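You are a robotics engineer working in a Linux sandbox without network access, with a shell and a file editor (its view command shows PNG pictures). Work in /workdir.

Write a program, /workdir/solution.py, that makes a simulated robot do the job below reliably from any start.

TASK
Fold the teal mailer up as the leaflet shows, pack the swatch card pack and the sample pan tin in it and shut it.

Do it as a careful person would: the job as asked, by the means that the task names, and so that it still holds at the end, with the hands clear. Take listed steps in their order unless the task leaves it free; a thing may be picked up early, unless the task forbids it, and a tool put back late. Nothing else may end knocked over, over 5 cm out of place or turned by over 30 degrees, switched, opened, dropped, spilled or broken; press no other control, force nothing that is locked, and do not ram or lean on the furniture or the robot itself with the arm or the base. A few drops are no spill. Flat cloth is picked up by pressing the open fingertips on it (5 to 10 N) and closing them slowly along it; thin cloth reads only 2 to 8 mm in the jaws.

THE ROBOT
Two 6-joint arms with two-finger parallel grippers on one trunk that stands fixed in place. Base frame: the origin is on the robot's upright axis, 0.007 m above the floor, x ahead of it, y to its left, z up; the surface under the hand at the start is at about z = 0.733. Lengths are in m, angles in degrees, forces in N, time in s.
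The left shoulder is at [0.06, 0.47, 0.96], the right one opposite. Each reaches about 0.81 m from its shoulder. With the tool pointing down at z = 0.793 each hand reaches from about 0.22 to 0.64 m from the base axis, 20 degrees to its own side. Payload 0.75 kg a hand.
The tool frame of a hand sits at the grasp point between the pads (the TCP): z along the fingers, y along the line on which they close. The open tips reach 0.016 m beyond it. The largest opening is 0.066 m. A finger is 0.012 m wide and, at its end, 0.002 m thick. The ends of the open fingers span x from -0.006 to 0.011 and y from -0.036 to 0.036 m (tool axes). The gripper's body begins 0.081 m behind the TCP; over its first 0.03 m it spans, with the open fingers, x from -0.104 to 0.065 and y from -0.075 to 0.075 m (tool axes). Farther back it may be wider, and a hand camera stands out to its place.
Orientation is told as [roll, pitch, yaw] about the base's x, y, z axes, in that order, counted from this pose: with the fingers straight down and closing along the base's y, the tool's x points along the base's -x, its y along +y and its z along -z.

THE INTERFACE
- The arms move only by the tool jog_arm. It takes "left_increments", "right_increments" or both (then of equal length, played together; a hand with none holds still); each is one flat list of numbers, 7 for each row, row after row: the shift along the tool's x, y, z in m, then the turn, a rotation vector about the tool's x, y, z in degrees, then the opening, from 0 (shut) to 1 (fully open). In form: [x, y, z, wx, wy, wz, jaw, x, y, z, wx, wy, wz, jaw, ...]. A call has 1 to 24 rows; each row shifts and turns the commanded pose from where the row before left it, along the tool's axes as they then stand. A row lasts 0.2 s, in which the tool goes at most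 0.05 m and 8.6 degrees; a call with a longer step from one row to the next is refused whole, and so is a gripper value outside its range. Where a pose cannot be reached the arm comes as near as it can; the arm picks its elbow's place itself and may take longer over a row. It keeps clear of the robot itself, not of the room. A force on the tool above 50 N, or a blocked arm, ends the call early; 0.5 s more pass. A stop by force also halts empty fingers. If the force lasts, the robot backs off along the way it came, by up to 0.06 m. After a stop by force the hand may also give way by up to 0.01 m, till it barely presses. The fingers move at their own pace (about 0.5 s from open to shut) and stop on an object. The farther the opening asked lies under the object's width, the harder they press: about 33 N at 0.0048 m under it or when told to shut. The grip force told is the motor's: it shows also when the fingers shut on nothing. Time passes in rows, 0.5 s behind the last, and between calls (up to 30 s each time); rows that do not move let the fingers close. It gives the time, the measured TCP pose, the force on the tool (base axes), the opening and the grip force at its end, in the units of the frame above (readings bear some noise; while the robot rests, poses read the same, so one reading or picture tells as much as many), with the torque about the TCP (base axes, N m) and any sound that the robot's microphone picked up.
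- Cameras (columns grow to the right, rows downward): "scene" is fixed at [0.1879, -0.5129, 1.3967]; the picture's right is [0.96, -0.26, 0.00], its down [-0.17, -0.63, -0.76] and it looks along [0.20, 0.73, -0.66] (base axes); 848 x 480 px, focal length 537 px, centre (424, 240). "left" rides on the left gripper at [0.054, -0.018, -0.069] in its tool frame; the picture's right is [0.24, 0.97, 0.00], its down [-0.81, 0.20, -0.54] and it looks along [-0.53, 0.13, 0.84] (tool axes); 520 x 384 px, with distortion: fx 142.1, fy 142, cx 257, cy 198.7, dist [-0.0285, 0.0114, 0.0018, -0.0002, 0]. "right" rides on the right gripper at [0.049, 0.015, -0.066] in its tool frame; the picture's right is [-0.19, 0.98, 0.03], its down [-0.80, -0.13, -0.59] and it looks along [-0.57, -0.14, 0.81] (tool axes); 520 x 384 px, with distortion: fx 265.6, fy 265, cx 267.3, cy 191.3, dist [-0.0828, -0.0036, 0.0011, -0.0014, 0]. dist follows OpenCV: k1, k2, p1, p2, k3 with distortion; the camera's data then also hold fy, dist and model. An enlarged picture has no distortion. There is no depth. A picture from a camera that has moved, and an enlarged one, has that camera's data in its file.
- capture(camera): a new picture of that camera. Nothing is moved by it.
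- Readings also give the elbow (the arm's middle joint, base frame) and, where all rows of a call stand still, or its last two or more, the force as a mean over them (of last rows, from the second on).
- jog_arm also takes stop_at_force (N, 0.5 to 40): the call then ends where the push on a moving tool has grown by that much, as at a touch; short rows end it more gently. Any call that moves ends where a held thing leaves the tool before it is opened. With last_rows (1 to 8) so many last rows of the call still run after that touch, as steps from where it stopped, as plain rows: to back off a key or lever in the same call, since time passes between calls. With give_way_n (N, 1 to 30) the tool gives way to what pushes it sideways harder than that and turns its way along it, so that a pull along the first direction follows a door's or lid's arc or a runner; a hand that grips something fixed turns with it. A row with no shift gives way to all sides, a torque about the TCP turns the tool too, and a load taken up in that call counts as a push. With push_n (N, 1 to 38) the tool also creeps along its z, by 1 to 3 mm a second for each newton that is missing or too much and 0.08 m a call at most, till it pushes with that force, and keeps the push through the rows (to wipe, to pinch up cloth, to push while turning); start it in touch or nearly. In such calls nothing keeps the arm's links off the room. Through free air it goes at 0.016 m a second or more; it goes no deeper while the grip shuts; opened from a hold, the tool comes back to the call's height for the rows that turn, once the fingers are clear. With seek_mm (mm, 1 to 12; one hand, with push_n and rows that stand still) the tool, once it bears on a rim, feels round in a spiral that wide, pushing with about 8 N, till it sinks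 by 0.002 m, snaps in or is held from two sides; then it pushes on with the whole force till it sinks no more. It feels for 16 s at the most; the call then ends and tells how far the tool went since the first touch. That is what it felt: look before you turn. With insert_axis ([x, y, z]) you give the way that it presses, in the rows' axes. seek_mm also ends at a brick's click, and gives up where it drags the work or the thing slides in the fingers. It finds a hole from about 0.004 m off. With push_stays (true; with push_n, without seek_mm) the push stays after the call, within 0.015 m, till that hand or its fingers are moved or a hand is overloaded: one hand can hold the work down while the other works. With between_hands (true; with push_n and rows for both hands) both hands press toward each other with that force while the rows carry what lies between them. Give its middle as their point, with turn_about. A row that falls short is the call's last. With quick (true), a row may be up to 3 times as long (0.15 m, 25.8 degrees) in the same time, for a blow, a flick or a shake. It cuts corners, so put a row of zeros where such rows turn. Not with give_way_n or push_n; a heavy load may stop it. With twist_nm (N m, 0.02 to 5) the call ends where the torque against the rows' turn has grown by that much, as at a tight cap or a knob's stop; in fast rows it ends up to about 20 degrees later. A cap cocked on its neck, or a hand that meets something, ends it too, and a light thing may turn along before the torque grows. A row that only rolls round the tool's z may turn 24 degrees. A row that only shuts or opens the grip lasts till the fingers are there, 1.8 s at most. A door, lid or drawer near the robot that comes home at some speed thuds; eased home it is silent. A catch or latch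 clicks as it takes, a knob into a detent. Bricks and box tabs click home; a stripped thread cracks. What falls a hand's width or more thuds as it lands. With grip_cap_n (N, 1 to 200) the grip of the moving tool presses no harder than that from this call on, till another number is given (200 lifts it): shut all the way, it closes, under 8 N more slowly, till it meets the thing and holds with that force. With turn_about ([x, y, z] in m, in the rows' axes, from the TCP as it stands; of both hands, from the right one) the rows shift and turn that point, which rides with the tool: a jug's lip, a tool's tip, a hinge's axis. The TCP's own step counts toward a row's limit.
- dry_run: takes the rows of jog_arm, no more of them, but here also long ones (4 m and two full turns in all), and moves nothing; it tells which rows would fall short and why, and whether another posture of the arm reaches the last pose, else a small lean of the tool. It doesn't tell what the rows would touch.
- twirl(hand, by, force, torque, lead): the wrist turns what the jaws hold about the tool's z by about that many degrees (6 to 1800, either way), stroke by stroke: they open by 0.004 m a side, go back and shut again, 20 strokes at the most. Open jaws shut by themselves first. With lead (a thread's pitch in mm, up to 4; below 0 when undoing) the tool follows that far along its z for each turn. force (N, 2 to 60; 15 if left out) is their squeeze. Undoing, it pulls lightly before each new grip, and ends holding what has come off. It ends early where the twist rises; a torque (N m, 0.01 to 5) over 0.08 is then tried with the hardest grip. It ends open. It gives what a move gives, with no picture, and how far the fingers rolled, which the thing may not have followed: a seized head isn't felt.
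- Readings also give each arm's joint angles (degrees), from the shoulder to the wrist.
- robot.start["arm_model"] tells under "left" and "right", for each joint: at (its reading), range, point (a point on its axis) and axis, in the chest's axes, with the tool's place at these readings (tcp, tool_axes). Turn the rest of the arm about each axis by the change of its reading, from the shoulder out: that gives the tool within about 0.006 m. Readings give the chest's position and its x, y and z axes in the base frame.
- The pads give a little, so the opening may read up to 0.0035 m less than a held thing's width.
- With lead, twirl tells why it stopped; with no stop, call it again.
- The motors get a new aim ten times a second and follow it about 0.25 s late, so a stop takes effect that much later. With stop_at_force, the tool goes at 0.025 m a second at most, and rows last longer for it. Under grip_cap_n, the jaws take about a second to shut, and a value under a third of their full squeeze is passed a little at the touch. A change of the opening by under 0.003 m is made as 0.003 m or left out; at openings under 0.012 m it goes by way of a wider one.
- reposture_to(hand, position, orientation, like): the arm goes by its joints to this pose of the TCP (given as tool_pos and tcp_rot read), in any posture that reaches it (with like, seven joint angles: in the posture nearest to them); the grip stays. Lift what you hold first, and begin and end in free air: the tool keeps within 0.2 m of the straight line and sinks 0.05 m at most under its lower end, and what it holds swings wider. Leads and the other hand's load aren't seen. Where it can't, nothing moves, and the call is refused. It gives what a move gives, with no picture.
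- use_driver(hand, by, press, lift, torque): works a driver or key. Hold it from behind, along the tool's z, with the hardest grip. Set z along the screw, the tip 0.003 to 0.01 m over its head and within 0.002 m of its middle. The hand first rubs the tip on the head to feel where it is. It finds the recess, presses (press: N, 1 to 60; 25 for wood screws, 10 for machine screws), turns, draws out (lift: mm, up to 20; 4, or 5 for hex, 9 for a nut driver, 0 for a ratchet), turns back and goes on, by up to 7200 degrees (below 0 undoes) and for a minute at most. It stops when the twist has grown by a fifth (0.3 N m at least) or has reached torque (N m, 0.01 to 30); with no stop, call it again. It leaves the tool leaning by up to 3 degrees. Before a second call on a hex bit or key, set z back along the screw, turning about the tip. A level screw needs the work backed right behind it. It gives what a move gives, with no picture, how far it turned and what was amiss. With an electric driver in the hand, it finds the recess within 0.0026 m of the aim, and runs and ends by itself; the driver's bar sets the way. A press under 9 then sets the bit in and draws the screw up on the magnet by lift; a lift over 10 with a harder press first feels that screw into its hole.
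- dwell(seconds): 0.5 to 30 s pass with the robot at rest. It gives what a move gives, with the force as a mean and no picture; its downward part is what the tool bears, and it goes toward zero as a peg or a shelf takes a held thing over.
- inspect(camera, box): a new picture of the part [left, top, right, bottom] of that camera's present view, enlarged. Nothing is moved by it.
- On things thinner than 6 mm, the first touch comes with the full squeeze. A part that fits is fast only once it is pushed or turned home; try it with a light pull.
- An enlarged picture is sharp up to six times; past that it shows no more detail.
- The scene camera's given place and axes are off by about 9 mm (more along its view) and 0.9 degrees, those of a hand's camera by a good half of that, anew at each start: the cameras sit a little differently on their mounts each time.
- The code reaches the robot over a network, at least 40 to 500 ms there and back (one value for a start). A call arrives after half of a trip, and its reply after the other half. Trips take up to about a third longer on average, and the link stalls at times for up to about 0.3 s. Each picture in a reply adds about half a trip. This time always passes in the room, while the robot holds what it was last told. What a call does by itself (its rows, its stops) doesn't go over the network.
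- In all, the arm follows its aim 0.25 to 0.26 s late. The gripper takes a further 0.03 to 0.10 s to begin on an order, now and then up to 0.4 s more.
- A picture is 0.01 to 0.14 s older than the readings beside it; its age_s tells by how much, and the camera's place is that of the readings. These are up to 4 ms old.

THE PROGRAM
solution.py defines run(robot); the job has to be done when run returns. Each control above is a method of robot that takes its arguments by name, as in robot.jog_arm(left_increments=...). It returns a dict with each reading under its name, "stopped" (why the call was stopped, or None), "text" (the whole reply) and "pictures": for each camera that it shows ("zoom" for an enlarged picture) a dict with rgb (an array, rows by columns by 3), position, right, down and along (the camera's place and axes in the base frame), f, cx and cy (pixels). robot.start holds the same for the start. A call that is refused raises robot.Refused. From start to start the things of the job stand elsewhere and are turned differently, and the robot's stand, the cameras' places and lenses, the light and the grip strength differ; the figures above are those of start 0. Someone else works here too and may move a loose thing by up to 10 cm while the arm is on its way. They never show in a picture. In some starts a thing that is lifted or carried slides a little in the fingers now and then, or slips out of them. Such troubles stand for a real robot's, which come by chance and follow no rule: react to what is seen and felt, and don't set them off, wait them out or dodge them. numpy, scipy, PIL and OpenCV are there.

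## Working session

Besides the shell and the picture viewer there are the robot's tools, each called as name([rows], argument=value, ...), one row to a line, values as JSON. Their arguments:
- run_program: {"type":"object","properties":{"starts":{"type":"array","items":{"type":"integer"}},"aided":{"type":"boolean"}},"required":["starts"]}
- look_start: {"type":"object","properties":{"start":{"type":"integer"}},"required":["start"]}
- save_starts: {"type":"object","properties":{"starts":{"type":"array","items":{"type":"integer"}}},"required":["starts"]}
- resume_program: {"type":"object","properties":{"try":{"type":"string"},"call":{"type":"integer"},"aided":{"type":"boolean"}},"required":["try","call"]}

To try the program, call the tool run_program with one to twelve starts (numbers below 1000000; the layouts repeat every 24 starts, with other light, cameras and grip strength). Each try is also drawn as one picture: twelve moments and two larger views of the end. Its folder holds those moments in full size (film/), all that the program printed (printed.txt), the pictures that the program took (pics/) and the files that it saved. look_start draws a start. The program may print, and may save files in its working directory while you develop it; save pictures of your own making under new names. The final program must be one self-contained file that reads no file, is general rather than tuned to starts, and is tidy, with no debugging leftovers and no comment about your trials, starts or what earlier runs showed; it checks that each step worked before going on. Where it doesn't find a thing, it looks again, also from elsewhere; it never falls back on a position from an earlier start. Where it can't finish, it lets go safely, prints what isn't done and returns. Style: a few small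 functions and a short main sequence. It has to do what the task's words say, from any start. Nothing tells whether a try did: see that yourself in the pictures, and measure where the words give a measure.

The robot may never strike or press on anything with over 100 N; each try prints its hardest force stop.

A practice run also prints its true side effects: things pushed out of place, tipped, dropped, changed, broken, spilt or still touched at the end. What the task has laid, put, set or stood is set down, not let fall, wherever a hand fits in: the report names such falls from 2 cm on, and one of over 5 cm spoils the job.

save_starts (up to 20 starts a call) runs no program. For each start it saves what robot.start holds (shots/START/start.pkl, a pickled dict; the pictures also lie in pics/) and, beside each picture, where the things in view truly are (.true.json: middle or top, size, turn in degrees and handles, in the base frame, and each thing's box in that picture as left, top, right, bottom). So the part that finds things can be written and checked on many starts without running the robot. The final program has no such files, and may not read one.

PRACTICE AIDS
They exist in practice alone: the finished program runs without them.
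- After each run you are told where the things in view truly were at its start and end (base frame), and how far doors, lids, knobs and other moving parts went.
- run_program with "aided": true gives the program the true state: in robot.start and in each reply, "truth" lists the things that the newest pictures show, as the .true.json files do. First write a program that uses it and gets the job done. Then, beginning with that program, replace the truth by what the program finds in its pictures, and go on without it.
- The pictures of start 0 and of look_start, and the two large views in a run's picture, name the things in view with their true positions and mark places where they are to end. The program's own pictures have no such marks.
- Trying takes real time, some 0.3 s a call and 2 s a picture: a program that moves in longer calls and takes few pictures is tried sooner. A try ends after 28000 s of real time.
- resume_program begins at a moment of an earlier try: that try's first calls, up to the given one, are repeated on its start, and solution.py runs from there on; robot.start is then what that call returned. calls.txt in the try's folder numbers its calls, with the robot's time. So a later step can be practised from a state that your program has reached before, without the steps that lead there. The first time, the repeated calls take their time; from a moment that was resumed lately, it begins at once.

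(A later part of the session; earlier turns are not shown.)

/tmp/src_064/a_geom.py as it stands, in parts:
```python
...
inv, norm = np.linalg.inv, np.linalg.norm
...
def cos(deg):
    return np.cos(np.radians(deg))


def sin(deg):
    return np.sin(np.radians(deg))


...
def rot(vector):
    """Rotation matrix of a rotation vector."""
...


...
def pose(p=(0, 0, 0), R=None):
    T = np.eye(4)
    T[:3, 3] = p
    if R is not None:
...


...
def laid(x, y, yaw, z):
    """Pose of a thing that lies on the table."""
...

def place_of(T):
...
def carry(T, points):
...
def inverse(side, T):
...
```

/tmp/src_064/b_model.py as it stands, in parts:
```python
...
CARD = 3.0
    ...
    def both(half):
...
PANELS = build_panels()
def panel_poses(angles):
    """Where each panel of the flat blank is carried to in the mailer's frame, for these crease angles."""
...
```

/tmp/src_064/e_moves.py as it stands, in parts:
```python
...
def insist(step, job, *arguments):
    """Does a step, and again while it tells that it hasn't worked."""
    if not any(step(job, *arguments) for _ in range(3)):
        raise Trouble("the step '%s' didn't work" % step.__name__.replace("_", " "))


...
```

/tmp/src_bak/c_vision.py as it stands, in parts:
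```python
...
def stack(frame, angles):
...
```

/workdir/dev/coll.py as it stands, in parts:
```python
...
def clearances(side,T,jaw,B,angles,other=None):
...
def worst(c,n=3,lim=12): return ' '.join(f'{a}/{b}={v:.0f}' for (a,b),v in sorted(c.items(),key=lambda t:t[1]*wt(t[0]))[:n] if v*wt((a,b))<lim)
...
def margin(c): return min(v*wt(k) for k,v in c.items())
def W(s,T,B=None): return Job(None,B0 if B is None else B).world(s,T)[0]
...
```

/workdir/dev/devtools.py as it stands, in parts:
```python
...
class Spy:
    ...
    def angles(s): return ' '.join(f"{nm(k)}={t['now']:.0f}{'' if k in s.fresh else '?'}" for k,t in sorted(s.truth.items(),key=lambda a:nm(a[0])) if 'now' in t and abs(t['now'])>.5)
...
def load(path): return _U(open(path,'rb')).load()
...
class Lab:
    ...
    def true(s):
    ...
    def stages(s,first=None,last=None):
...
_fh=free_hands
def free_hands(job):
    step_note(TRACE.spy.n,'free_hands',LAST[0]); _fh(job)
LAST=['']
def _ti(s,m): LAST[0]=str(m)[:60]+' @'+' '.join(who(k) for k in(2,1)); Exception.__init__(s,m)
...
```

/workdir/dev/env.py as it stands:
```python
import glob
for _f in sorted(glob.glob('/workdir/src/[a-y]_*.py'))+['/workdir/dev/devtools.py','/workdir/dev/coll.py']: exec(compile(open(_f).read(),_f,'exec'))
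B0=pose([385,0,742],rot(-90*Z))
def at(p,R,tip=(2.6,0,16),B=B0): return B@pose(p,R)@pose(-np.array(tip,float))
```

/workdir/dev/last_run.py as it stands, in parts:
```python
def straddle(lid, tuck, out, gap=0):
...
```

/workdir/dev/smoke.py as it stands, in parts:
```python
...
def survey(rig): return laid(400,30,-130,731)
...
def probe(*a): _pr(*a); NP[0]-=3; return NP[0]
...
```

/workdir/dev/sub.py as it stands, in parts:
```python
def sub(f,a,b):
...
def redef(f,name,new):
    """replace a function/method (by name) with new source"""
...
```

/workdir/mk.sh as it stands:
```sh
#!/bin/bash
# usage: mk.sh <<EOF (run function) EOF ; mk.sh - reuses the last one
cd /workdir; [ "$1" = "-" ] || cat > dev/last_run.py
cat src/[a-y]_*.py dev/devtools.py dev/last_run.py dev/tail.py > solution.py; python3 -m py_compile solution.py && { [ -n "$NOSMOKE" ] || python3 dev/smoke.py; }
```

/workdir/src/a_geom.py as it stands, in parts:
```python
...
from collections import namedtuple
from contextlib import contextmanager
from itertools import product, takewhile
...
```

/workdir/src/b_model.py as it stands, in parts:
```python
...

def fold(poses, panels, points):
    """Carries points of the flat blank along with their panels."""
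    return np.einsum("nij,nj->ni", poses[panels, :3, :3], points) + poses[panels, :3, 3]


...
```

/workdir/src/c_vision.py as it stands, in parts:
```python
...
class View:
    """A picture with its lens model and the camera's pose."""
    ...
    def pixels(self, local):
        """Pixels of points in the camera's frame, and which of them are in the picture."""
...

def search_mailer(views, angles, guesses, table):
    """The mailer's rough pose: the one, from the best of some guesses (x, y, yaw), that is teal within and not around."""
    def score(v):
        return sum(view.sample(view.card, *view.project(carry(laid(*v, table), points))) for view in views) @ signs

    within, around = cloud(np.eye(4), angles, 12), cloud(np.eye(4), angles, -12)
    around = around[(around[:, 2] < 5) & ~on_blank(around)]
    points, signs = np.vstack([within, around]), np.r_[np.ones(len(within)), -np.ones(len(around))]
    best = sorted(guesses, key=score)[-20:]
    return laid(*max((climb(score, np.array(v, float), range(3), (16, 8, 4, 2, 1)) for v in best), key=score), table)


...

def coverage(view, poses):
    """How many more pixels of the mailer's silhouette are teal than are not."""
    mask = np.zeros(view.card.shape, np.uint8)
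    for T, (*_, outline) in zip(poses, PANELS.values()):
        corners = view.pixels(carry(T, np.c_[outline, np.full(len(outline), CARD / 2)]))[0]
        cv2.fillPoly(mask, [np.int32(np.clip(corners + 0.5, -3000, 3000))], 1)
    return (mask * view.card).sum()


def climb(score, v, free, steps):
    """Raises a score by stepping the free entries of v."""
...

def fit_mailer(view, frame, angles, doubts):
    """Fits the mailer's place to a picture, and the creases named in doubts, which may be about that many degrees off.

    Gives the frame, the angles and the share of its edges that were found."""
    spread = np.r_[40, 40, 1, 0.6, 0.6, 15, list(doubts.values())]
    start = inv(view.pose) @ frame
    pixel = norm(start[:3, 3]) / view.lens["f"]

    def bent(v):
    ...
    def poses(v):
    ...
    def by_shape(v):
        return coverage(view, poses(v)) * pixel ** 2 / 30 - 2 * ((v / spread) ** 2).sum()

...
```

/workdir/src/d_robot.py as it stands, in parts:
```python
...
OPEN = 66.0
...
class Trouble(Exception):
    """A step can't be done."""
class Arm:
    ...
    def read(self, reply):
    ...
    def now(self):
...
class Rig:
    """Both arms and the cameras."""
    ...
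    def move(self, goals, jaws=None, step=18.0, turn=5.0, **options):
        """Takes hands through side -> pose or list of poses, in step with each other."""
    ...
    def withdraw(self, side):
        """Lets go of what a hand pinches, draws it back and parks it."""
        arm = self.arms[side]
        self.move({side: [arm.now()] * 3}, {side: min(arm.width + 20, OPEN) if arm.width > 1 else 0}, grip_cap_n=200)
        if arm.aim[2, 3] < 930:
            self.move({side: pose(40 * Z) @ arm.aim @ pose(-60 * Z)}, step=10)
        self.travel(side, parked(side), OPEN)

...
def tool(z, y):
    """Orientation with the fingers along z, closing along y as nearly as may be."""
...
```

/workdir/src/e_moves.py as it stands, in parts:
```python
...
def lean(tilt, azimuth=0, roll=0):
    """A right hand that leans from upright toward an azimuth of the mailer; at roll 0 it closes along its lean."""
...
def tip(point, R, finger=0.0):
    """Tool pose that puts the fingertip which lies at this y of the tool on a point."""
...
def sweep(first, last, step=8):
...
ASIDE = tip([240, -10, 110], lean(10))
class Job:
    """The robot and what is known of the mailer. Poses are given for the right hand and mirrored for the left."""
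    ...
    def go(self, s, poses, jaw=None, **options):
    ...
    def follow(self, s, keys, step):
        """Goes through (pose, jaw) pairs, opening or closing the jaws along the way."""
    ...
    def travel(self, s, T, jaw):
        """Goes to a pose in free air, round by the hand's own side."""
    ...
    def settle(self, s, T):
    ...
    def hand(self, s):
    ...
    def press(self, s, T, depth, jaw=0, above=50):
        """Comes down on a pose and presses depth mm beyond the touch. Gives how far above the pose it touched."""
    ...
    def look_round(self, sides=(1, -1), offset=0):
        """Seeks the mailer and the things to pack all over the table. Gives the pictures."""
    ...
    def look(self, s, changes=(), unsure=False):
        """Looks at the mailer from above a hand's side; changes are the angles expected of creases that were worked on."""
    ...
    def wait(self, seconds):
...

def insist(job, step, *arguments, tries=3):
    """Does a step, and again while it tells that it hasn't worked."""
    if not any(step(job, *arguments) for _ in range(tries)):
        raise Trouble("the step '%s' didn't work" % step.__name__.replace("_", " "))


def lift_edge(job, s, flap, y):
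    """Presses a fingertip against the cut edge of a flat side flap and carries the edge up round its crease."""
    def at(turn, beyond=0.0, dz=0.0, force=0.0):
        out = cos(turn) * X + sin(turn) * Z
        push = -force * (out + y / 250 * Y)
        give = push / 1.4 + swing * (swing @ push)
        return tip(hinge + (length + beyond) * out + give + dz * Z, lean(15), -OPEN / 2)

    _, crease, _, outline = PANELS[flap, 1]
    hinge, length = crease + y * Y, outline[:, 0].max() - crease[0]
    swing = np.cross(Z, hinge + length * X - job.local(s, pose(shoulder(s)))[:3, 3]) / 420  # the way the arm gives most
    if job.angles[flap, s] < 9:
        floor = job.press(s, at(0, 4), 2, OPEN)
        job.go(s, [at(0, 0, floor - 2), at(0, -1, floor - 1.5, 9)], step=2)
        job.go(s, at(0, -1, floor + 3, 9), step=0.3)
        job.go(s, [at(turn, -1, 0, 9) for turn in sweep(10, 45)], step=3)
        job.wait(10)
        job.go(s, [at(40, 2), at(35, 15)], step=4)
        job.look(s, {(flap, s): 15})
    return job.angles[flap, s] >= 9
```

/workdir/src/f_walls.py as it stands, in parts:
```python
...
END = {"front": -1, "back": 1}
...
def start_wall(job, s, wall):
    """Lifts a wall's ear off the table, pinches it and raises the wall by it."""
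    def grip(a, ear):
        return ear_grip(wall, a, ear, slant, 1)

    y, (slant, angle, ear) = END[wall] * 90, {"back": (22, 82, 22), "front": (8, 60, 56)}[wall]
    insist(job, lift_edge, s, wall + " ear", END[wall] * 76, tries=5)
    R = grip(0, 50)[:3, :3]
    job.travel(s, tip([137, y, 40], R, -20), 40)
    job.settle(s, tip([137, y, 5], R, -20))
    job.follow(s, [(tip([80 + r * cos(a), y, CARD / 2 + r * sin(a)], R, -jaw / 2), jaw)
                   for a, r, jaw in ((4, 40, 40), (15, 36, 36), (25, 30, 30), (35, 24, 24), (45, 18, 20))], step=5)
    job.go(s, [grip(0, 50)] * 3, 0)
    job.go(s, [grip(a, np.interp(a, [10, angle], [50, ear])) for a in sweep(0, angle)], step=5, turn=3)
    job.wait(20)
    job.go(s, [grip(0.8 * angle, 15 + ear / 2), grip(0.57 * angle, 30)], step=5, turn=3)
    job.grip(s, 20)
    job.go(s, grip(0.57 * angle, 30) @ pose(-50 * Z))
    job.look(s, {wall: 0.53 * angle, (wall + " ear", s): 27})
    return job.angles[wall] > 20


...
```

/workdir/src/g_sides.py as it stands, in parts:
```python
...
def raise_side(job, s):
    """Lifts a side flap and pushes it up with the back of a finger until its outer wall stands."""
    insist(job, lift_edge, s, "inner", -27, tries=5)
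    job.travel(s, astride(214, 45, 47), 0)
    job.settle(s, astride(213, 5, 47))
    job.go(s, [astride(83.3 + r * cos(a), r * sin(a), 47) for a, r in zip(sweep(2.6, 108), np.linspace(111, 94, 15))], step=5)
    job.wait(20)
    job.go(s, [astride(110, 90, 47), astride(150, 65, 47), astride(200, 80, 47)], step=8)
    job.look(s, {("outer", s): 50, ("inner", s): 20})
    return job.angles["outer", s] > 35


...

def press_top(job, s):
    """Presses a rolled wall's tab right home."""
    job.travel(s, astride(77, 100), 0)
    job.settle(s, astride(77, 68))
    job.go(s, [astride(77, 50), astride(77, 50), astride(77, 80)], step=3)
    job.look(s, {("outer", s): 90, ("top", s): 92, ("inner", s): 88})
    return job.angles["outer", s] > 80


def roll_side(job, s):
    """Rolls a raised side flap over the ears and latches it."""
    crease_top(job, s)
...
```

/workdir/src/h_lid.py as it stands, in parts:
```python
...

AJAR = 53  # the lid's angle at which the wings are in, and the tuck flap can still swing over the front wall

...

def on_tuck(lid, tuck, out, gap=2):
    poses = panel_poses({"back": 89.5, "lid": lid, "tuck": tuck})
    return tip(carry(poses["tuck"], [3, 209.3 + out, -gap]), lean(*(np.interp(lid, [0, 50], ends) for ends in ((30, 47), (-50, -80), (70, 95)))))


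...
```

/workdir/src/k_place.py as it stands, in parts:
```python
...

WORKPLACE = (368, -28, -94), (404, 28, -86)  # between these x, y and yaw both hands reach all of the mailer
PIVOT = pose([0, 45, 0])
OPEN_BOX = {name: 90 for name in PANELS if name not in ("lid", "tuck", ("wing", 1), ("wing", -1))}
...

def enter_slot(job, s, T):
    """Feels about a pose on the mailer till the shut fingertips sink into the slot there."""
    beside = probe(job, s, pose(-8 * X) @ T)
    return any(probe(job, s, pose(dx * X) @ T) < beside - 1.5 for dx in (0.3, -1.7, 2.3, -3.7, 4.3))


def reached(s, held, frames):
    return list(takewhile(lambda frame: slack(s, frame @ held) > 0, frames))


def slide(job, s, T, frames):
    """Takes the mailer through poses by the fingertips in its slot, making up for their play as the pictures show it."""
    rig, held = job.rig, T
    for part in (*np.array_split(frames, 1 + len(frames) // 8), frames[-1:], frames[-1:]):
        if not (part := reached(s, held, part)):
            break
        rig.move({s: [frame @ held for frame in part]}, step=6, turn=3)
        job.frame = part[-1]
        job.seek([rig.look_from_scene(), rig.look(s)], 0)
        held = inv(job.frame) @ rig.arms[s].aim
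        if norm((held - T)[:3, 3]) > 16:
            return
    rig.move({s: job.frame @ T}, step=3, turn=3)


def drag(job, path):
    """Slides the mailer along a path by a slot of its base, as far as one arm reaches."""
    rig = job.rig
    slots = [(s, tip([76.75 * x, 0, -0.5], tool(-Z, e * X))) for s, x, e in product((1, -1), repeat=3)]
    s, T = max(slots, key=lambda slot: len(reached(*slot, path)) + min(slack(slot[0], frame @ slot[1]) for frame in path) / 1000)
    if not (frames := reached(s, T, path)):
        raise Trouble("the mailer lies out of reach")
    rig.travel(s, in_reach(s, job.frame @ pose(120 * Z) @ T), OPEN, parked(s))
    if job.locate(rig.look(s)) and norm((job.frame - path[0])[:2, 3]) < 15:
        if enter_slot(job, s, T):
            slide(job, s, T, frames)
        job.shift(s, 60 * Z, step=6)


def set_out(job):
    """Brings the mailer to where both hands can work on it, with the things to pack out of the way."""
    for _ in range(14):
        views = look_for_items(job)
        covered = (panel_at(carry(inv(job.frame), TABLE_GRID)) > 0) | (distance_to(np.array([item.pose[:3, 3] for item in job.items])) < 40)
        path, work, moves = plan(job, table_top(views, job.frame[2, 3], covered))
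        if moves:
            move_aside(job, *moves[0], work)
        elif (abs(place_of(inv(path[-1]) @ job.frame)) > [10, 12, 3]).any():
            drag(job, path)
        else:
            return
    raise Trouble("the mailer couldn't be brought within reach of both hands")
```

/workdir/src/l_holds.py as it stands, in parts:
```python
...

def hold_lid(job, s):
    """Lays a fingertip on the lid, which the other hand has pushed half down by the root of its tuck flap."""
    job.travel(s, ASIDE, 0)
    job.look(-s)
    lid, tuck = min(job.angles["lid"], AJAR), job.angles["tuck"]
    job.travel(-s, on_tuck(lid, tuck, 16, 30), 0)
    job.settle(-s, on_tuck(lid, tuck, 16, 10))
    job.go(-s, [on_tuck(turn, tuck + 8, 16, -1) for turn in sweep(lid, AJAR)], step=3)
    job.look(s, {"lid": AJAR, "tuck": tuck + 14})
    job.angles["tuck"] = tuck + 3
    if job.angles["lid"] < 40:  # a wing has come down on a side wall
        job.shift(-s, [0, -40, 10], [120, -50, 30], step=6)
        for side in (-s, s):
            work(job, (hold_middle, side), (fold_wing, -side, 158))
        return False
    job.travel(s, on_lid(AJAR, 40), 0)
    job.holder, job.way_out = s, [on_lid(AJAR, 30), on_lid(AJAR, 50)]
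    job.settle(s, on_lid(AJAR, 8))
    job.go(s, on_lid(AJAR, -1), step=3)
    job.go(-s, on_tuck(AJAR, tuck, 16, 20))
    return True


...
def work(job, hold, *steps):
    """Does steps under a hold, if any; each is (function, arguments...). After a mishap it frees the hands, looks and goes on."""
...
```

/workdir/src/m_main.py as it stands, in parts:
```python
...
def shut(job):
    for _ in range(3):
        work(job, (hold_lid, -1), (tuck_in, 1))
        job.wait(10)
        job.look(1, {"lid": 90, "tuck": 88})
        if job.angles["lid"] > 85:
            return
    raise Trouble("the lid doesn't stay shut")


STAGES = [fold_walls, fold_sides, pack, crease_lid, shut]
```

```bash
cd /workdir && cat dev/t_search.py; cp src/c_vision.py /tmp/c_old.py; python3 - <<'E'
exec(open('dev/sub.py').read())
redef('c','search_mailer','')
redef('c','coverage','''
def coverage(view, corners):
    """How many more pixels of the mailer's silhouette (corners: its panels' in the camera's frame) are teal than are not."""
    uv = np.int32(np.clip(view.pixels(corners)[0] + 0.5, -3000, 3000))
    low, high = np.clip([uv.min(0), uv.max(0)], 0, view.size - 1)
    card = view.card[low[1]:high[1] + 1, low[0]:high[0] + 1]
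    mask = np.zeros(card.shape, np.uint8)
    for k in range(len(PANELS)):
        cv2.fillPoly(mask, [np.int32(uv[CORNER_PANELS == k] - low)], 1)
    return (mask * card).sum()
''')
sub('c','def fit_mailer(','''def search_mailer(views, angles, guesses, table):
    """The mailer's rough pose: the one, from the best of some guesses (x, y, yaw), that covers the teal in the pictures."""
    def score(v):
        return sum(coverage(view, carry(inv(view.pose) @ laid(*v, table), corners)) / view.lens["f"] ** 2 for view in views)

    corners = fold(stack(np.eye(4), angles), CORNER_PANELS, CORNERS)
    best = sorted(guesses, key=score)[-15:]
    return laid(*max((climb(score, np.array(v, float), range(3), (16, 8, 4, 2, 1)) for v in best), key=score), table)


def fit_mailer(''')
sub('c','coverage(view, poses(v))','coverage(view, fold(poses(v), CORNER_PANELS, CORNERS))')
sub('b','''

def fold(poses''','''CORNER_PANELS, CORNERS = map(np.array, zip(*(
    (k, (*corner, CARD / 2)) for k, (*_, outline) in enumerate(PANELS.values()) for corner in outline)))


def fold(poses''')
E
cat > dev/t_seek.py <<'E'
exec(open('/workdir/dev/env.py').read())
def recs(p):
    f=open(p,'rb')
    while True:
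        try: yield pickle.load(f)
        except EOFError: return
def mk(v):
    V=View(v[0]); V.pose,V.side=v[1:]; return V
rng=np.random.default_rng(0); out=[]
for d in sorted(glob.glob('/workdir/runs/065_*')):
    R=list(recs(d+'/over.pkl'))
    for r in R[:2]+[r for r in R if r['angles']['back']>60][:4:2]:
        V=[mk(v) for v in r['views']]; B=r['true'][0]; g=place_of(B)+rng.uniform(-1,1,3)*[70,70,25]+list(product(range(-120,121,30),range(-120,121,30),range(-45,46,15)))
        t=time.time(); F=search_mailer(V,r['angles'],g,r['frame'][2,3]); out+=[','.join(map(str,place_of(inv(B)@F).round().astype(int)))]
print(*out,time.time()-t)
out=[]
for p in sorted(glob.glob('/workdir/shots/*/start.pkl')):
    st=pickle.load(open(p,'rb')); V=[View(x) for x in st['pictures'].values()]; T=None
    for f in glob.glob(os.path.dirname(p)+'/pics/*.true.json'):
        j=json.load(open(f)); j=j if isinstance(j,list) else [v for v in j.values() if isinstance(v,list)][0]
        T=T or next((t for t in j if t['name']=='teal mailer'),None)
    t=time.time(); F=search_mailer(V, {}, product(range(260, 570, 40), range(-320, 330, 40), range(0, 360, 15)), 742)
    e=place_of(inv(laid(*1000*np.array(T['centre'][:2]),T['yaw'],742))@F); out.append(f'{norm(e[:2]):.0f}/{e[2]:.0f}')
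print(*out,time.time()-t)
E
python3 dev/t_seek.py
```

```text
exec(open('/workdir/dev/env.py').read())
out=[]
for d in sorted(glob.glob('/workdir/shots/*'),key=lambda d:int(d.split('/')[-1])):
    st=pickle.load(open(d+'/start.pkl','rb')); t=[t for f in glob.glob(d+'/pics/*.true.json') for t in json.load(open(f))['things'] if t['name']=='teal mailer'][0]
    t0=time.time(); B=search_mailer([View(p) for p in st['pictures'].values()],{},product(range(260,570,40),range(-320,330,40),range(0,360,15)),742)
    e=place_of(inv(laid(*1000*np.array(t['centre'][:2]),t['yaw'],742))@B); out.append(f"{d.split('/')[-1]}:{norm(e[:2]):.0f}/{e[2]:.0f}")
print(*out,time.time()-t0)
1,0,0 0,0,0 0,0,0 -1,1,0 1,1,0 1,2,0 1,0,0 0,0,0 -1,-1,0 0,-2,1 -1,0,1 -1,1,1 -1,0,0 0,1,0 0,0,0 3,1,0 -2,2,0 -1,0,0 -1,2,0 0,0,0 -2,1,0 0,1,1 -2,3,-1 -2,1,-2 -2,0,0 -1,1,0 -1,2,0 0,1,0 -1,2,0 1.587500810623169
20/2 17/-2 10/-1 25/2 7/-1 4/1 3/-1 7/1 28/-1 32/0 7/-1 13/4 4/2 13/2 23/-0 8/-6 4/-4 22/2 8/-2 15/-4 30/1 29/-5 9/3 4/-3 14/2 23/-1 6/1 16/1 7/1 2/2 13/-1 36/-3 2/-3 10/3 11/2 29/-0 7/0 36/-4 12/-1 18/-4 12/-0 9/1 16/2 12/-2 1/-2 11/2 32/4 8/-3 13/-2 16/-2 1.9396822452545166
```

```bash
cd /workdir && grep -n "def coverage\|def search_mailer\|CORNER_PANELS" src/*.py && cat > /tmp/t2.py <<'E'
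exec(open('/workdir/dev/env.py').read())
import ast
src=open('/tmp/c_old.py').read()
exec(ast.get_source_segment(src,[n for n in ast.parse(src).body if getattr(n,'name','')=='search_mailer'][0]))
exec(open('/workdir/dev/t_search.py').read().split('\n',1)[1])
E
python3 /tmp/t2.py; ./lx 065 9 616 632 130; grep -n -m3 'joint 5' runs/065_start9/calls.txt | cut -c1-300
```

```text
src/b_model.py:95:CORNER_PANELS, CORNERS = map(np.array, zip(*(
src/c_vision.py:127:def coverage(view, corners):
src/c_vision.py:134:        cv2.fillPoly(mask, [np.int32(uv[CORNER_PANELS == k] - low)], 1)
src/c_vision.py:151:def search_mailer(views, angles, guesses, table):
src/c_vision.py:156:    corners = fold(stack(np.eye(4), angles), CORNER_PANELS, CORNERS)
src/c_vision.py:176:        return coverage(view, fold(poses(v), CORNER_PANELS, CORNERS)) * pixel ** 2 / 30 - 2 * ((v / spread) ** 2).sum()
0:16/1 1:10/0 2:27/3 3:2/2 4:9/2 5:33/-4 6:15/-1 7:30/3 8:2/0 9:8/3 10:2/-1 11:21/1 12:9/-1 13:11/-0 14:4/1 15:10/1 16:19/-0 17:30/-1 18:24/5 19:34/1 20:19/1 21:18/1 22:26/-1 23:4/-1 24:24/-2 25:17/0 26:13/-1 27:9/1 29:16/-1 31:25/5 33:17/-0 34:6/-1 35:21/2 37:5/-0 39:17/-3 40:9/1 41:7/0 42:7/-3 43:19/-0 44:14/0 46:22/1 48:3/0 50:4/-1 53:7/-1 61:4/1 63:18/2 64:9/-2 66:9/-1 68:11/1 74:6/-1 1.1484770774841309
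616 R(391 -90 256) e(0 0 2) F(-2 6 2) w66 L(-408 -122 256) e(3 0 0) F(1 7 2) w66 box(-3 -3 0 y1 t0) 
619 [pack_items] R(-86 -100 128) e(0 0 0) F(14 5 -2) w66 box(-94 40 0 y-121 t0) lid=1
620 [free_hands] R(-86 -100 128) e(0 0 2) F(1 0 -4) w66 box(-94 40 0 y-121 t0) 
621 R(-86 -98 152) e(0 0 0) F(16 6 0) w66 box(-94 40 0 y-121 t0) 
622 R(-86 -98 152) e(1 0 3) F(6 2 -2) w66 box(-94 40 0 y-121 t0) 
623 R(-88 -99 194) e(0 0 0) F(17 7 1) w66 box(-94 40 0 y-121 t0) 
624 R(-88 -99 194) e(1 1 3) F(15 6 1) w66 box(-94 40 0 y-121 t0) 
626 R(-290 -297 256) e(-1 -1 5) F(6 0 2) w66 box(-94 40 0 y-121 t0) 
627 L(5 444 255) e(2 -1 -1) F(5 -5 2) w66 box(-94 40 0 y-121 t0) 
628 L(6 446 256) e(2 1 2) F(2 -2 -2) w66 box(-94 40 0 y-121 t0) 
631 [work] R(-84 -98 133) e(0 0 0) F(14 5 -2) w66 box(-94 40 0 y-121 t0) 
```

```bash
cd /workdir && for s in 2 9 13 15 18 14 16 17; do echo "--- $s"; grep -v '^#' runs/065_start$s/log.txt | awk '/\[stand_back/{q=1} /\[/{p=0} q&&/\[lift_edge\]|\[raise_side\]/{p=1} p' | grep -E 'inn=|out=' | head -9 | sed -E 's/ w[0-9]+ box\([^)]*\)//; s/ F\([^)]*\)//' | cut -c1-80; done
```

```text
--- 2
356 R(147 -29 44) e(13 9 -1) Rinn=22 Rtop=13 front=88
358 R(173 -27 50) e(0 2 0) Rinn=13 Rtop=0 back=84
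369 R(147 -29 44) e(4 2 0) Rinn=31 Rout=4 Rtop=12
371 R(173 -27 50) e(1 -1 0) Rinn=14 Rout=0 Rtop=0
378 R(54 0 89) e(2 3 -1) Rbe=90 Rfe=90 Rinn=34 Rout=90 Rtop=17
380 R(200 0 80) e(0 1 -1) Rfe=88 Rinn=18 Rout=51 Rtop=6
449 L(-146 -29 44) e(-13 5 1) Linn=25 Ltop=13
451 L(-173 -27 50) e(0 -3 -1) Linn=18 Ltop=1
459 L(-54 0 89) e(-4 4 0) Lbe=90 Lfe=90 Linn=35 Lout=90 Ltop=14
--- 9
468 R(147 -29 44) e(5 4 -1) Rinn=28 Rtop=16
470 R(173 -27 50) e(-1 -1 -2) Rinn=14 Rtop=4
479 R(54 0 89) e(3 1 0) Rbe=90 Rfe=90 Rinn=30 Rout=90 Rtop=18 back=82
481 R(200 0 80) e(0 -1 -3) Rfe=89 Rinn=15 Rout=51 Rtop=8
548 L(-146 -29 44) e(-9 9 6) Linn=30 Ltop=13
550 L(-173 -27 50) e(1 2 3) Linn=18 Ltop=-0
557 L(-54 0 89) e(-3 1 1) Lbe=90 Lfe=90 Linn=36 Lout=90 Ltop=13
559 L(-200 0 80) e(2 -1 0) Lfe=86 Linn=20 Lout=51 Ltop=1
--- 13
424 R(147 -29 44) e(12 7 1) Rinn=25 Rtop=12
426 R(173 -27 50) e(0 1 1) Rinn=15 Rtop=0
434 R(54 0 89) e(3 2 0) Rbe=90 Rinn=34 Rout=90 Rtop=16 back=84
436 R(200 0 80) e(0 0 -1) Rinn=17 Rout=51 Rtop=6 front=88
500 L(-147 -29 44) e(-10 5 3) Linn=32 Ltop=10
502 L(-173 -27 50) e(1 -1 1) Linn=19 Ltop=0
509 L(-54 0 89) e(-1 1 1) Lbe=90 Lfe=90 Linn=36 Lout=90 Ltop=12
511 L(-200 0 80) e(0 -1 0) Lfe=85 Linn=21 Lout=51 Ltop=1
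--- 15
389 R(147 -29 44) e(8 4 -1) Rinn=29 Rtop=14
391 R(173 -27 50) e(0 1 -1) Rinn=16 Rtop=1
398 R(54 0 89) e(2 1 1) Rbe=90 Rfe=90 Rinn=34 Rout=90 Rtop=16 back=84
400 R(200 0 80) e(0 -1 -1) Rfe=88 Rinn=18 Rout=51 Rtop=5
470 L(-147 -29 44) e(-8 5 4) Linn=30 Ltop=12
472 L(-173 -27 50) e(0 1 2) Linn=17 Ltop=0
480 L(-54 0 89) e(-1 0 0) Lbe=90 Lfe=90 Linn=35 Lout=90 Ltop=13
482 L(-200 0 80) e(0 -2 -2) Lfe=85 Linn=19 Lout=51 Ltop=1
--- 18
409 R(147 -29 44) e(8 4 1) Rinn=31 Rtop=13
411 R(173 -27 50) e(-1 1 0) Rinn=17 Rtop=1
419 R(54 0 89) e(4 1 0) Rbe=90 Rfe=90 Rinn=34 Rout=90 Rtop=13
421 R(200 0 80) e(2 0 0) Rfe=89 Rinn=18 Rout=51 Rtop=1
488 L(-147 -29 44) e(-10 6 3) Linn=30 Ltop=13 front=89
490 L(-173 -27 50) e(0 0 1) Linn=18 Ltop=1
499 L(-159 -30 14) e(-4 5 2) Linn=24
500 L(-147 -29 44) e(-1 2 2) Linn=34 Lout=8 Ltop=9
502 L(-173 -27 50) e(3 0 3) Linn=18 Lout=0 Ltop=1
--- 14
372 R(147 -29 44) e(4 2 0) Rinn=12 Rout=12 Rtop=14
374 R(173 -27 50) e(1 2 0) Rinn=2 Rout=0 Rtop=2
388 R(147 -29 44) e(3 1 -1) Rinn=12 Rout=12 Rtop=15
390 R(173 -27 50) e(0 1 0) Rinn=2 Rout=0 Rtop=3
402 R(147 -29 44) e(2 3 1) Rinn=13 Rout=13 Rtop=15
404 R(173 -27 50) e(0 2 2) Rinn=2 Rout=0 Rtop=3
415 R(147 -29 44) e(3 1 1) Rinn=13 Rout=12 Rtop=15
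417 R(173 -27 50) e(-1 1 1) Rinn=2 Rout=0 Rtop=3
432 R(147 -29 44) e(3 0 -1) Rinn=13 Rout=12 Rtop=15
--- 16
673 R(147 -29 44) e(11 5 3) Rinn=29 Rtop=11
675 R(173 -27 50) e(0 1 1) Rinn=20 Rtop=0
683 R(54 0 89) e(2 1 2) Rbe=90 Rinn=37 Rout=90 Rtop=12
685 R(200 0 80) e(2 -1 -1) Rinn=21 Rout=51 Rtop=1
753 L(-146 -29 44) e(-9 4 0) Linn=29 Ltop=14
755 L(-173 -27 50) e(-1 0 -1) Linn=16 Ltop=0
767 L(-159 -30 13) e(-5 1 -1) Linn=17
768 L(-146 -29 44) e(-4 0 -1) Linn=29 Lout=7 Ltop=10
770 L(-173 -27 50) e(0 0 0) Linn=16 Lout=0 Ltop=0
--- 17
375 R(147 -29 44) e(4 3 -2) Rinn=18 Rout=9 Rtop=15
377 R(173 -27 50) e(1 0 0) Rinn=6 Rout=0 Rtop=4
389 R(147 -29 44) e(2 1 -1) Rinn=18 Rout=10 Rtop=16
391 R(173 -27 50) e(0 0 0) Rinn=6 Rout=0 Rtop=4
403 R(147 -29 44) e(2 2 -1) Rinn=18 Rout=9 Rtop=16
405 R(173 -27 50) e(0 2 0) Rinn=6 Rout=0 Rtop=4
415 R(160 -30 12) e(7 5 -2) Rinn=7
416 R(147 -29 44) e(3 2 1) Rinn=18 Rout=10 Rtop=16
418 R(173 -27 50) e(0 1 0) Rinn=6 Rout=0 Rtop=4
```

```bash
cd /workdir && python3 - <<'E'
exec(open('dev/sub.py').read())
# lifting edges
sub('e','def lift_edge(job, s, flap, y):','def lift_edge(job, s, flap, y, angle):')
s=open('src/e_moves.py').read(); a=s.index('    if job.angles[flap, s] < 9:')
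open('src/e_moves.py','w').write(s[:a]+'''    floor = job.press(s, at(0, 4), 2, OPEN)
    job.go(s, [at(0, 0, floor - 2), at(0, -1, floor - 1.5, 9)], step=2)
    job.go(s, at(0, -1, floor + 3, 9), step=0.3)
    job.go(s, [at(turn, -1, 0, 9) for turn in sweep(10, angle)], step=3)
    job.wait(10)
    job.go(s, [at(angle - 5, 2), at(angle - 10, 15)], step=4)
    job.look(s, {(flap, s): angle / 3})


''')
sub('f','insist(job, lift_edge, s, wall + " ear", END[wall] * 76, tries=5)','lift_edge(job, s, wall + " ear", END[wall] * 76, 45)')
sub('g','insist(job, lift_edge, s, "inner", -27, tries=5)','lift_edge(job, s, "inner", -27, 70)')
sub('e','def insist(job, step, *arguments, tries=3):','def insist(job, step, *arguments):')
sub('e','for _ in range(tries))','for _ in range(3))')
# pressing the tab home
redef('g','press_top','''
def press_top(job, s):
    """Presses a rolled wall's tab right home, with the fingertips across the wall's top."""
    T = tip([78, 0, 61], rot(25 * X) @ lean(0, 0, 90))
    job.travel(s, pose([40, -10, 40]) @ T, 20)
    job.settle(s, pose(9 * Z) @ T)
    job.go(s, [pose(-10 * Z) @ T] * 2, step=3)
    job.go(s, pose(25 * Z) @ T)
    job.look(s, {("outer", s): 90, ("top", s): 92, ("inner", s): 88})
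    return job.angles["outer", s] > 80
''')
# dragging
sub('k','WORKPLACE = (368, -28, -94), (404, 28, -86)','WORKPLACE = (378, -20, -91), (388, 8, -89)')
redef('k','enter_slot','''
def enter_slot(job, s, T):
    """Feels about a pose on the mailer till the shut fingertips sink into the slot there. Gives their pose in it, or None."""
    beside = probe(job, s, pose(-8 * X) @ T)
    if any(probe(job, s, pose(dx * X) @ T) < beside - 1.5 for dx in (0.3, -1.7, 2.3, -3.7, 4.3)):
        return pose((beside - 3.6 - T[2, 3]) * Z) @ T
''')
sub('k','def reached(s, held, frames):','''def near(A, B, mm, degrees):
    return (abs(place_of(inv(A) @ B)) < [mm, mm, degrees]).all()


def reached(s, held, frames):''')
sub('k','''1 + len(frames) // 8), frames[-1:], frames[-1:]):
        if not (part := reached(s, held, part)):''','''1 + len(frames) // 8), *[frames[-1:]] * 6):
        if not (part := reached(s, held, part)) or near(job.frame, frames[-1], 3, 1.2):''')
sub('k','''        if enter_slot(job, s, T):
            slide(job, s, T, frames)''','''        if (held := enter_slot(job, s, T)) is not None:
            slide(job, s, held, frames)''')
sub('k','    for _ in range(14):\n','    for attempt in range(14):\n')
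sub('k','elif (abs(place_of(inv(path[-1]) @ job.frame)) > [10, 12, 3]).any():','elif not near(path[-1], job.frame, 10 + attempt / 2, 3 + attempt / 5):')
# the lid
s=open('src/h_lid.py').read(); a=s.index('def on_tuck(')
open('src/h_lid.py','w').write(s[:a].replace('AJAR = 53','AJAR = 52')+'''def straddle(lid, tuck, out=35, gap=0):
    """(pose, jaw) with one fingertip on the lid and one on the tuck flap, out mm from the crease between them."""
    poses = panel_poses({"back": 89.5, "lid": lid, "tuck": tuck})
    front, rear = carry(poses["tuck"], [-25, 209.3 + out, -gap]), carry(poses["lid"], [-25, 209.3 - out, -gap])
    R = rot(max(lid + tuck / 2 - 90, -5) * X) @ lean(np.interp(lid, [0, 50], [36, 20]), 0, 90)
    return tip(front, R, norm(front - rear) / 2), norm(front - rear)


def tuck_in(job, s):
    """Squeezes the tuck flap in and lowers it behind the front wall, while the other hand backs the mailer."""
    behind = tip([50, 57, 50], lean(30, 26, 145))
    job.travel(-s, pose([90, 10, 20]) @ behind, 0)
    job.settle(-s, pose(10 * Y) @ behind)
    job.go(-s, behind, step=2)
    job.follow(s, [straddle(AJAR, tuck) for tuck in sweep(75, 124)], step=2)
    job.follow(s, [straddle(lid, 124) for lid in sweep(AJAR, 73)], step=2)
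    if (job.hand(s) - straddle(73, 124)[0])[2, 3] > 13:
        job.follow(s, [straddle(AJAR, 124), straddle(AJAR, 75)], step=3)
        raise Trouble("the tuck flap didn't go in behind the front wall")
    job.follow(s, [straddle(75, tuck, 33) for tuck in sweep(100, 30)], step=3)
    job.go(-s, [pose(10 * Y) @ behind, pose([90, 10, 20]) @ behind])
    job.follow(s, [straddle(lid, 0, 33, -4) for lid in sweep(75, 93)], step=3)
    job.wait(30)
    return True


''')
redef('l','hold_lid','''
def hold_lid(job, s):
    """Pushes the lid half down by the root of its tuck flap, and spreads the fingers over both."""
    job.travel(s, ASIDE, OPEN)
    job.look(-s)
    lid, tuck = min(job.angles["lid"], AJAR), min(job.angles["tuck"], 70)
    T, jaw = straddle(lid, tuck, 16)
    job.travel(s, pose([150, 0, 35]) @ T, jaw)
    job.go(s, [pose(30 * Z) @ T, pose(5 * Z) @ T])
    job.holder, job.way_out = s, [pose(offset) @ straddle(AJAR, 75)[0] for offset in (70 * Z, [150, 0, 70])]
    job.follow(s, [straddle(turn, tuck + 10, 16, -1) for turn in sweep(lid, AJAR)], step=3)
    job.follow(s, [straddle(AJAR, 75, gap=-1)], step=2)
    job.look(-s, {"lid": AJAR, "tuck": 73})
    if job.angles["lid"] > 40:
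        return True
    for side in (s, -s):  # a wing has come down on a side wall
        work(job, (hold_middle, side), (fold_wing, -side, 158))
    return False
''')
sub('l','''                free_hands(job)
''','''                free_hands(job)
                job.look_round()
''')
sub('d','''        self.move({side: [arm.now()] * 3}, {side: min(arm.width + 20, OPEN) if arm.width > 1 else 0}, grip_cap_n=200)
        if arm.aim[2, 3] < 930:
            self.move({side: pose(40 * Z) @ arm.aim @ pose(-60 * Z)}, step=10)
''','''        with suppress(Trouble):
            self.move({side: [arm.now()] * 3}, {side: min(arm.width + 20, OPEN) if arm.width > 1 else 0}, grip_cap_n=200)
            if arm.aim[2, 3] < 930:
                self.move({side: pose(40 * Z) @ arm.aim @ pose(-60 * Z)}, step=10)
''')
sub('a','from contextlib import contextmanager','from contextlib import suppress')
sub('m','work(job, (hold_lid, -1), (tuck_in, 1))','work(job, (hold_lid, 1), (tuck_in, 1))')
E
grep -h -A3 'start_wall\]' runs/065_start18/log.txt | head -0; ./mk.sh <<'E'
def run(robot):
    L=Lab(robot); L.stages()
E
python3 dev/audit.py s | tail -42 | cut -c1-110
```

```text
smoke ok 479
169 overbend_wall:979 L rail/Linn=2 rail/table=5
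186 overbend_wall:978 L f-/Lbe=-5
187 overbend_wall:979 L rail/Linn=2 rail/table=5
191 overbend_wall:982 L f-/Lbe=-3
200 fold_ear:1001 L cam/Lfe=5 d405/Lwin=7
230 hold_front:1439 L f+/front=-4
257 stand_back_wall:1015 R rail/Rwin=5 joint/q1=4
258 stand_back_wall:1016 R f-/Rwin=-11 rail/Rwin=-1 cam/Rwin=3
259 stand_back_wall:1017 R joint/q1=5
288 crease_top:1043 R f-/Rinn=-9 f+/Rinn=-8
289 crease_top:1044 R f-/Rinn=-9 cam/Rinn=-3 rail/Rinn=-1
291 crease_top:1046 R f-/Rinn=-9 f+/Rinn=-4 cam/Rinn=1
293 roll_inner:1058 R f-/Rinn=-7 f+/Rinn=-5 f-/Rtop=-4
295 roll_inner:1059 R f-/Rinn=-12 rail/Rinn=-8 d405/tuck=3
296 roll_inner:1060 R f-/Rfe=-5 rail/Rinn=-9
297 latch_inner:1066 R rail/Rinn=-12
299 latch_inner:1068 R f-/Rfe=-4 rail/Rinn=-13
304 latch_inner:1078 R rail/Rinn=-13
311 press_top:1088 R d405/other=4
317 let_go:1473 L f+/front=-4
329 hold_front:1439 R f-/front=-4
357 crease_top:1043 L f+/Linn=-10 f-/Linn=-8
358 crease_top:1044 L f+/Linn=-7 cam/Linn=-3 rail/Linn=-1
360 crease_top:1046 L f+/Linn=-9 f-/Linn=-4 cam/Linn=1
362 roll_inner:1058 L f+/Linn=-9 f-/Linn=-5 f+/Ltop=-4
364 roll_inner:1059 L f+/Linn=-12 rail/Linn=-8 d405/tuck=-4
365 roll_inner:1060 L f+/Lfe=-5 rail/Linn=-9
366 latch_inner:1066 L f-/front=-3 rail/Linn=-12
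368 latch_inner:1068 L f+/Lfe=-4 f-/front=-3 rail/Linn=-13
371 latch_inner:1074 L f-/front=-5 f+/Lfe=-4 rail/Linn=-14
372 latch_inner:1077 L f+/Lfe=-4 f-/front=-3 rail/Linn=-13
373 latch_inner:1078 L f-/front=-3 rail/Linn=-13
381 press_top:1089 L d405/other=-1
498 fold_tuck:1140 R f+/tuck=-6
524 hold_front:1435 R cam/tuck=7
542 let_go:1475 R joint/q5=4
553 hold_lid:1460 R f-/tuck=-12 f+/tuck=-6 cam/tuck=-3
554 hold_lid:1461 R f-/tuck=-12 rail/tuck=-3 cam/tuck=-2
562 tuck_in:1163 R f+/tuck=-7
563 tuck_in:1164 R f-/tuck=-9 f+/tuck=-9 f-/lid=-8
564 tuck_in:1168 R f-/tuck=-10 f-/lid=-9 d405/other=6
566 tuck_in:1170 R f-/lid=-11 cam/tuck=-5 cam/lid=-3
```

```bash
cd /workdir && cat > /tmp/t.py <<'E'
exec(open('/workdir/dev/env.py').read())
A={**OPEN_BOX}
H=panel_poses({"front": 88})["front"] @ tip([22, -51.5 - 42, CARD / 2], tool([-sin(38), cos(38), 0], Z))
res=[]
for fx,t,r in product((10,18,25),(0,10,20),(90,-90)):
    out=[];m=99
    for s in (1,-1):
        for dz in (0,25):
            T=tip([78,0,61+dz],rot(fx*X)@lean(t,0,r)); c=clearances(s,W(s,T),20,B0,A,(W(-s,H),0)); m=min(m,margin(c))
        out.append(worst(c,2,25))
    res.append((round(m),fx,t,r,inverse(1,W(1,T)).round(),out))
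for r in sorted(res,key=lambda r:-r[0])[:8]: print(*r)
E
python3 /tmp/t.py
```

```text
18 18 20 -90 [ 50.  24. 105.  -1.  24. 138.] ['rail/tuck=19 joint/q4lo=16', 'rail/tuck=19 joint/q4lo=16']
15 18 20 90 [ 51.  25. 104.  -1.  25. -42.] ['rail/tuck=15', 'rail/tuck=15']
15 25 10 90 [ 57.  27. 100. -27.  33. -15.] ['rail/tuck=17 d405/other=23', 'rail/tuck=17 d405/other=23']
13 10 20 -90 [ 47.  26. 100.  12.  33. 127.] ['rail/tuck=19', 'rail/tuck=19']
11 10 20 90 [ 48.  27.  99.  11.  34. -52.] ['rail/tuck=15', 'rail/tuck=15']
11 25 20 90 [ 53.  24. 108. -21.  19. -23.] ['joint/q4lo=11 rail/tuck=18', 'joint/q4lo=11 rail/tuck=18']
10 25 20 -90 [ 53.  23. 109. -21.  18. 156.] ['joint/q4lo=10 rail/tuck=19', 'joint/q4lo=10 rail/tuck=19']
7 25 10 -90 [ 56.  26. 101. -28.  33. 165.] ['joint/q5=8 rail/tuck=17', 'joint/q5=8 rail/tuck=17']
```

```bash
cd /workdir && cat > /tmp/t.py <<'E'
exec(open('/workdir/dev/env.py').read())
A={**OPEN_BOX}
H=panel_poses({"front": 88})["front"] @ tip([22, -51.5 - 42, CARD / 2], tool([-sin(38), cos(38), 0], Z))
res=[]
for fx,a,r in product((10,18,25,32),(-15,0,15,30),(90,-90)):
    out=[];m=99
    for s in (1,-1):
        for dz in (25,0):
            T=tip([78,0,61+dz],rot(a*Z)@rot(fx*X)@lean(0,0,r)); c=clearances(s,W(s,T),0,B0,A,(W(-s,H),0)); m=min(m,margin(c))
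        out.append(worst(c,2,25))
    res.append((round(m),fx,a,r,inverse(1,W(1,T)).round(),out))
for r in sorted(res,key=lambda r:-r[0])[:8]: print(*r)
E
python3 /tmp/t.py
```

```text
19 32 30 90 [ 56.  28. 107. -41.  21. -28.] ['joint/q4lo=13 d405/other=23', 'joint/q4lo=13 d405/other=23']
18 32 30 -90 [ 56.  27. 108. -41.  20. 152.] ['joint/q4lo=12 rail/tuck=25', 'joint/q4lo=12 rail/tuck=25']
16 25 15 -90 [ 57.  31.  99. -29.  35. 154.] ['rail/tuck=16 rail/lid=21', 'rail/tuck=16 rail/lid=21']
14 25 30 90 [ 55.  29. 101. -22.  28. -48.] ['rail/tuck=14 rail/lid=20', 'rail/tuck=14 rail/lid=20']
14 25 30 -90 [ 54.  29. 102. -22.  28. 132.] ['rail/tuck=14 rail/lid=20', 'rail/tuck=14 rail/lid=20']
11 32 15 90 [ 60.  30. 102. -45.  32.  -9.] ['d405/other=11', 'd405/other=11']
10 25 15 90 [ 58.  31.  98. -29.  36. -26.] ['d405/other=10 rail/tuck=16', 'd405/other=10 rail/tuck=16']
6 18 15 90 [ 55.  33.  92. -17.  42. -38.] ['rail/tuck=6 d405/other=10', 'rail/tuck=6 rail/lid=11']
```

```bash
cd /workdir && python3 - <<'E'
exec(open('dev/sub.py').read())
sub('g','rot(25 * X) @ lean(0, 0, 90))\n    job.travel(s, pose([40, -10, 40]) @ T, 20)','rot(20 * Z) @ rot(28 * X) @ lean(0, 0, -90))\n    job.travel(s, pose([40, -10, 40]) @ T, 0)')
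s=open('src/m_main.py').read()
open('src/m_main.py','w').write(s.rstrip('\n')+'''


def run(robot):
    job, undone = Job(Rig(robot), np.eye(4)), list(STAGES)
    try:
        job.frame = survey(job.rig)
        while undone:
            undone[0](job)
            del undone[0]
    except (Trouble, robot.Refused) as trouble:
        print("Stopped: %s. Not done: %s." % (trouble, ", ".join(stage.__name__.replace("_", " ") for stage in undone)))
    with suppress(Trouble, robot.Refused):
        free_hands(job)


''')
E
./mk.sh <<'E'
def run(robot):
    L=Lab(robot); L.stages(); _fh(L.job)
E
python3 dev/audit.py s | grep -E 'press_top|lift_edge|run'| cut -c1-110; cat st
```

```text
smoke ok 485
#!/bin/bash
n=${1:-$(ls /workdir/runs | tail -1 | cut -c1-3)}
for d in /workdir/runs/${n}*; do echo "== $(basename $d)"; cat $d/steps.txt; done
```

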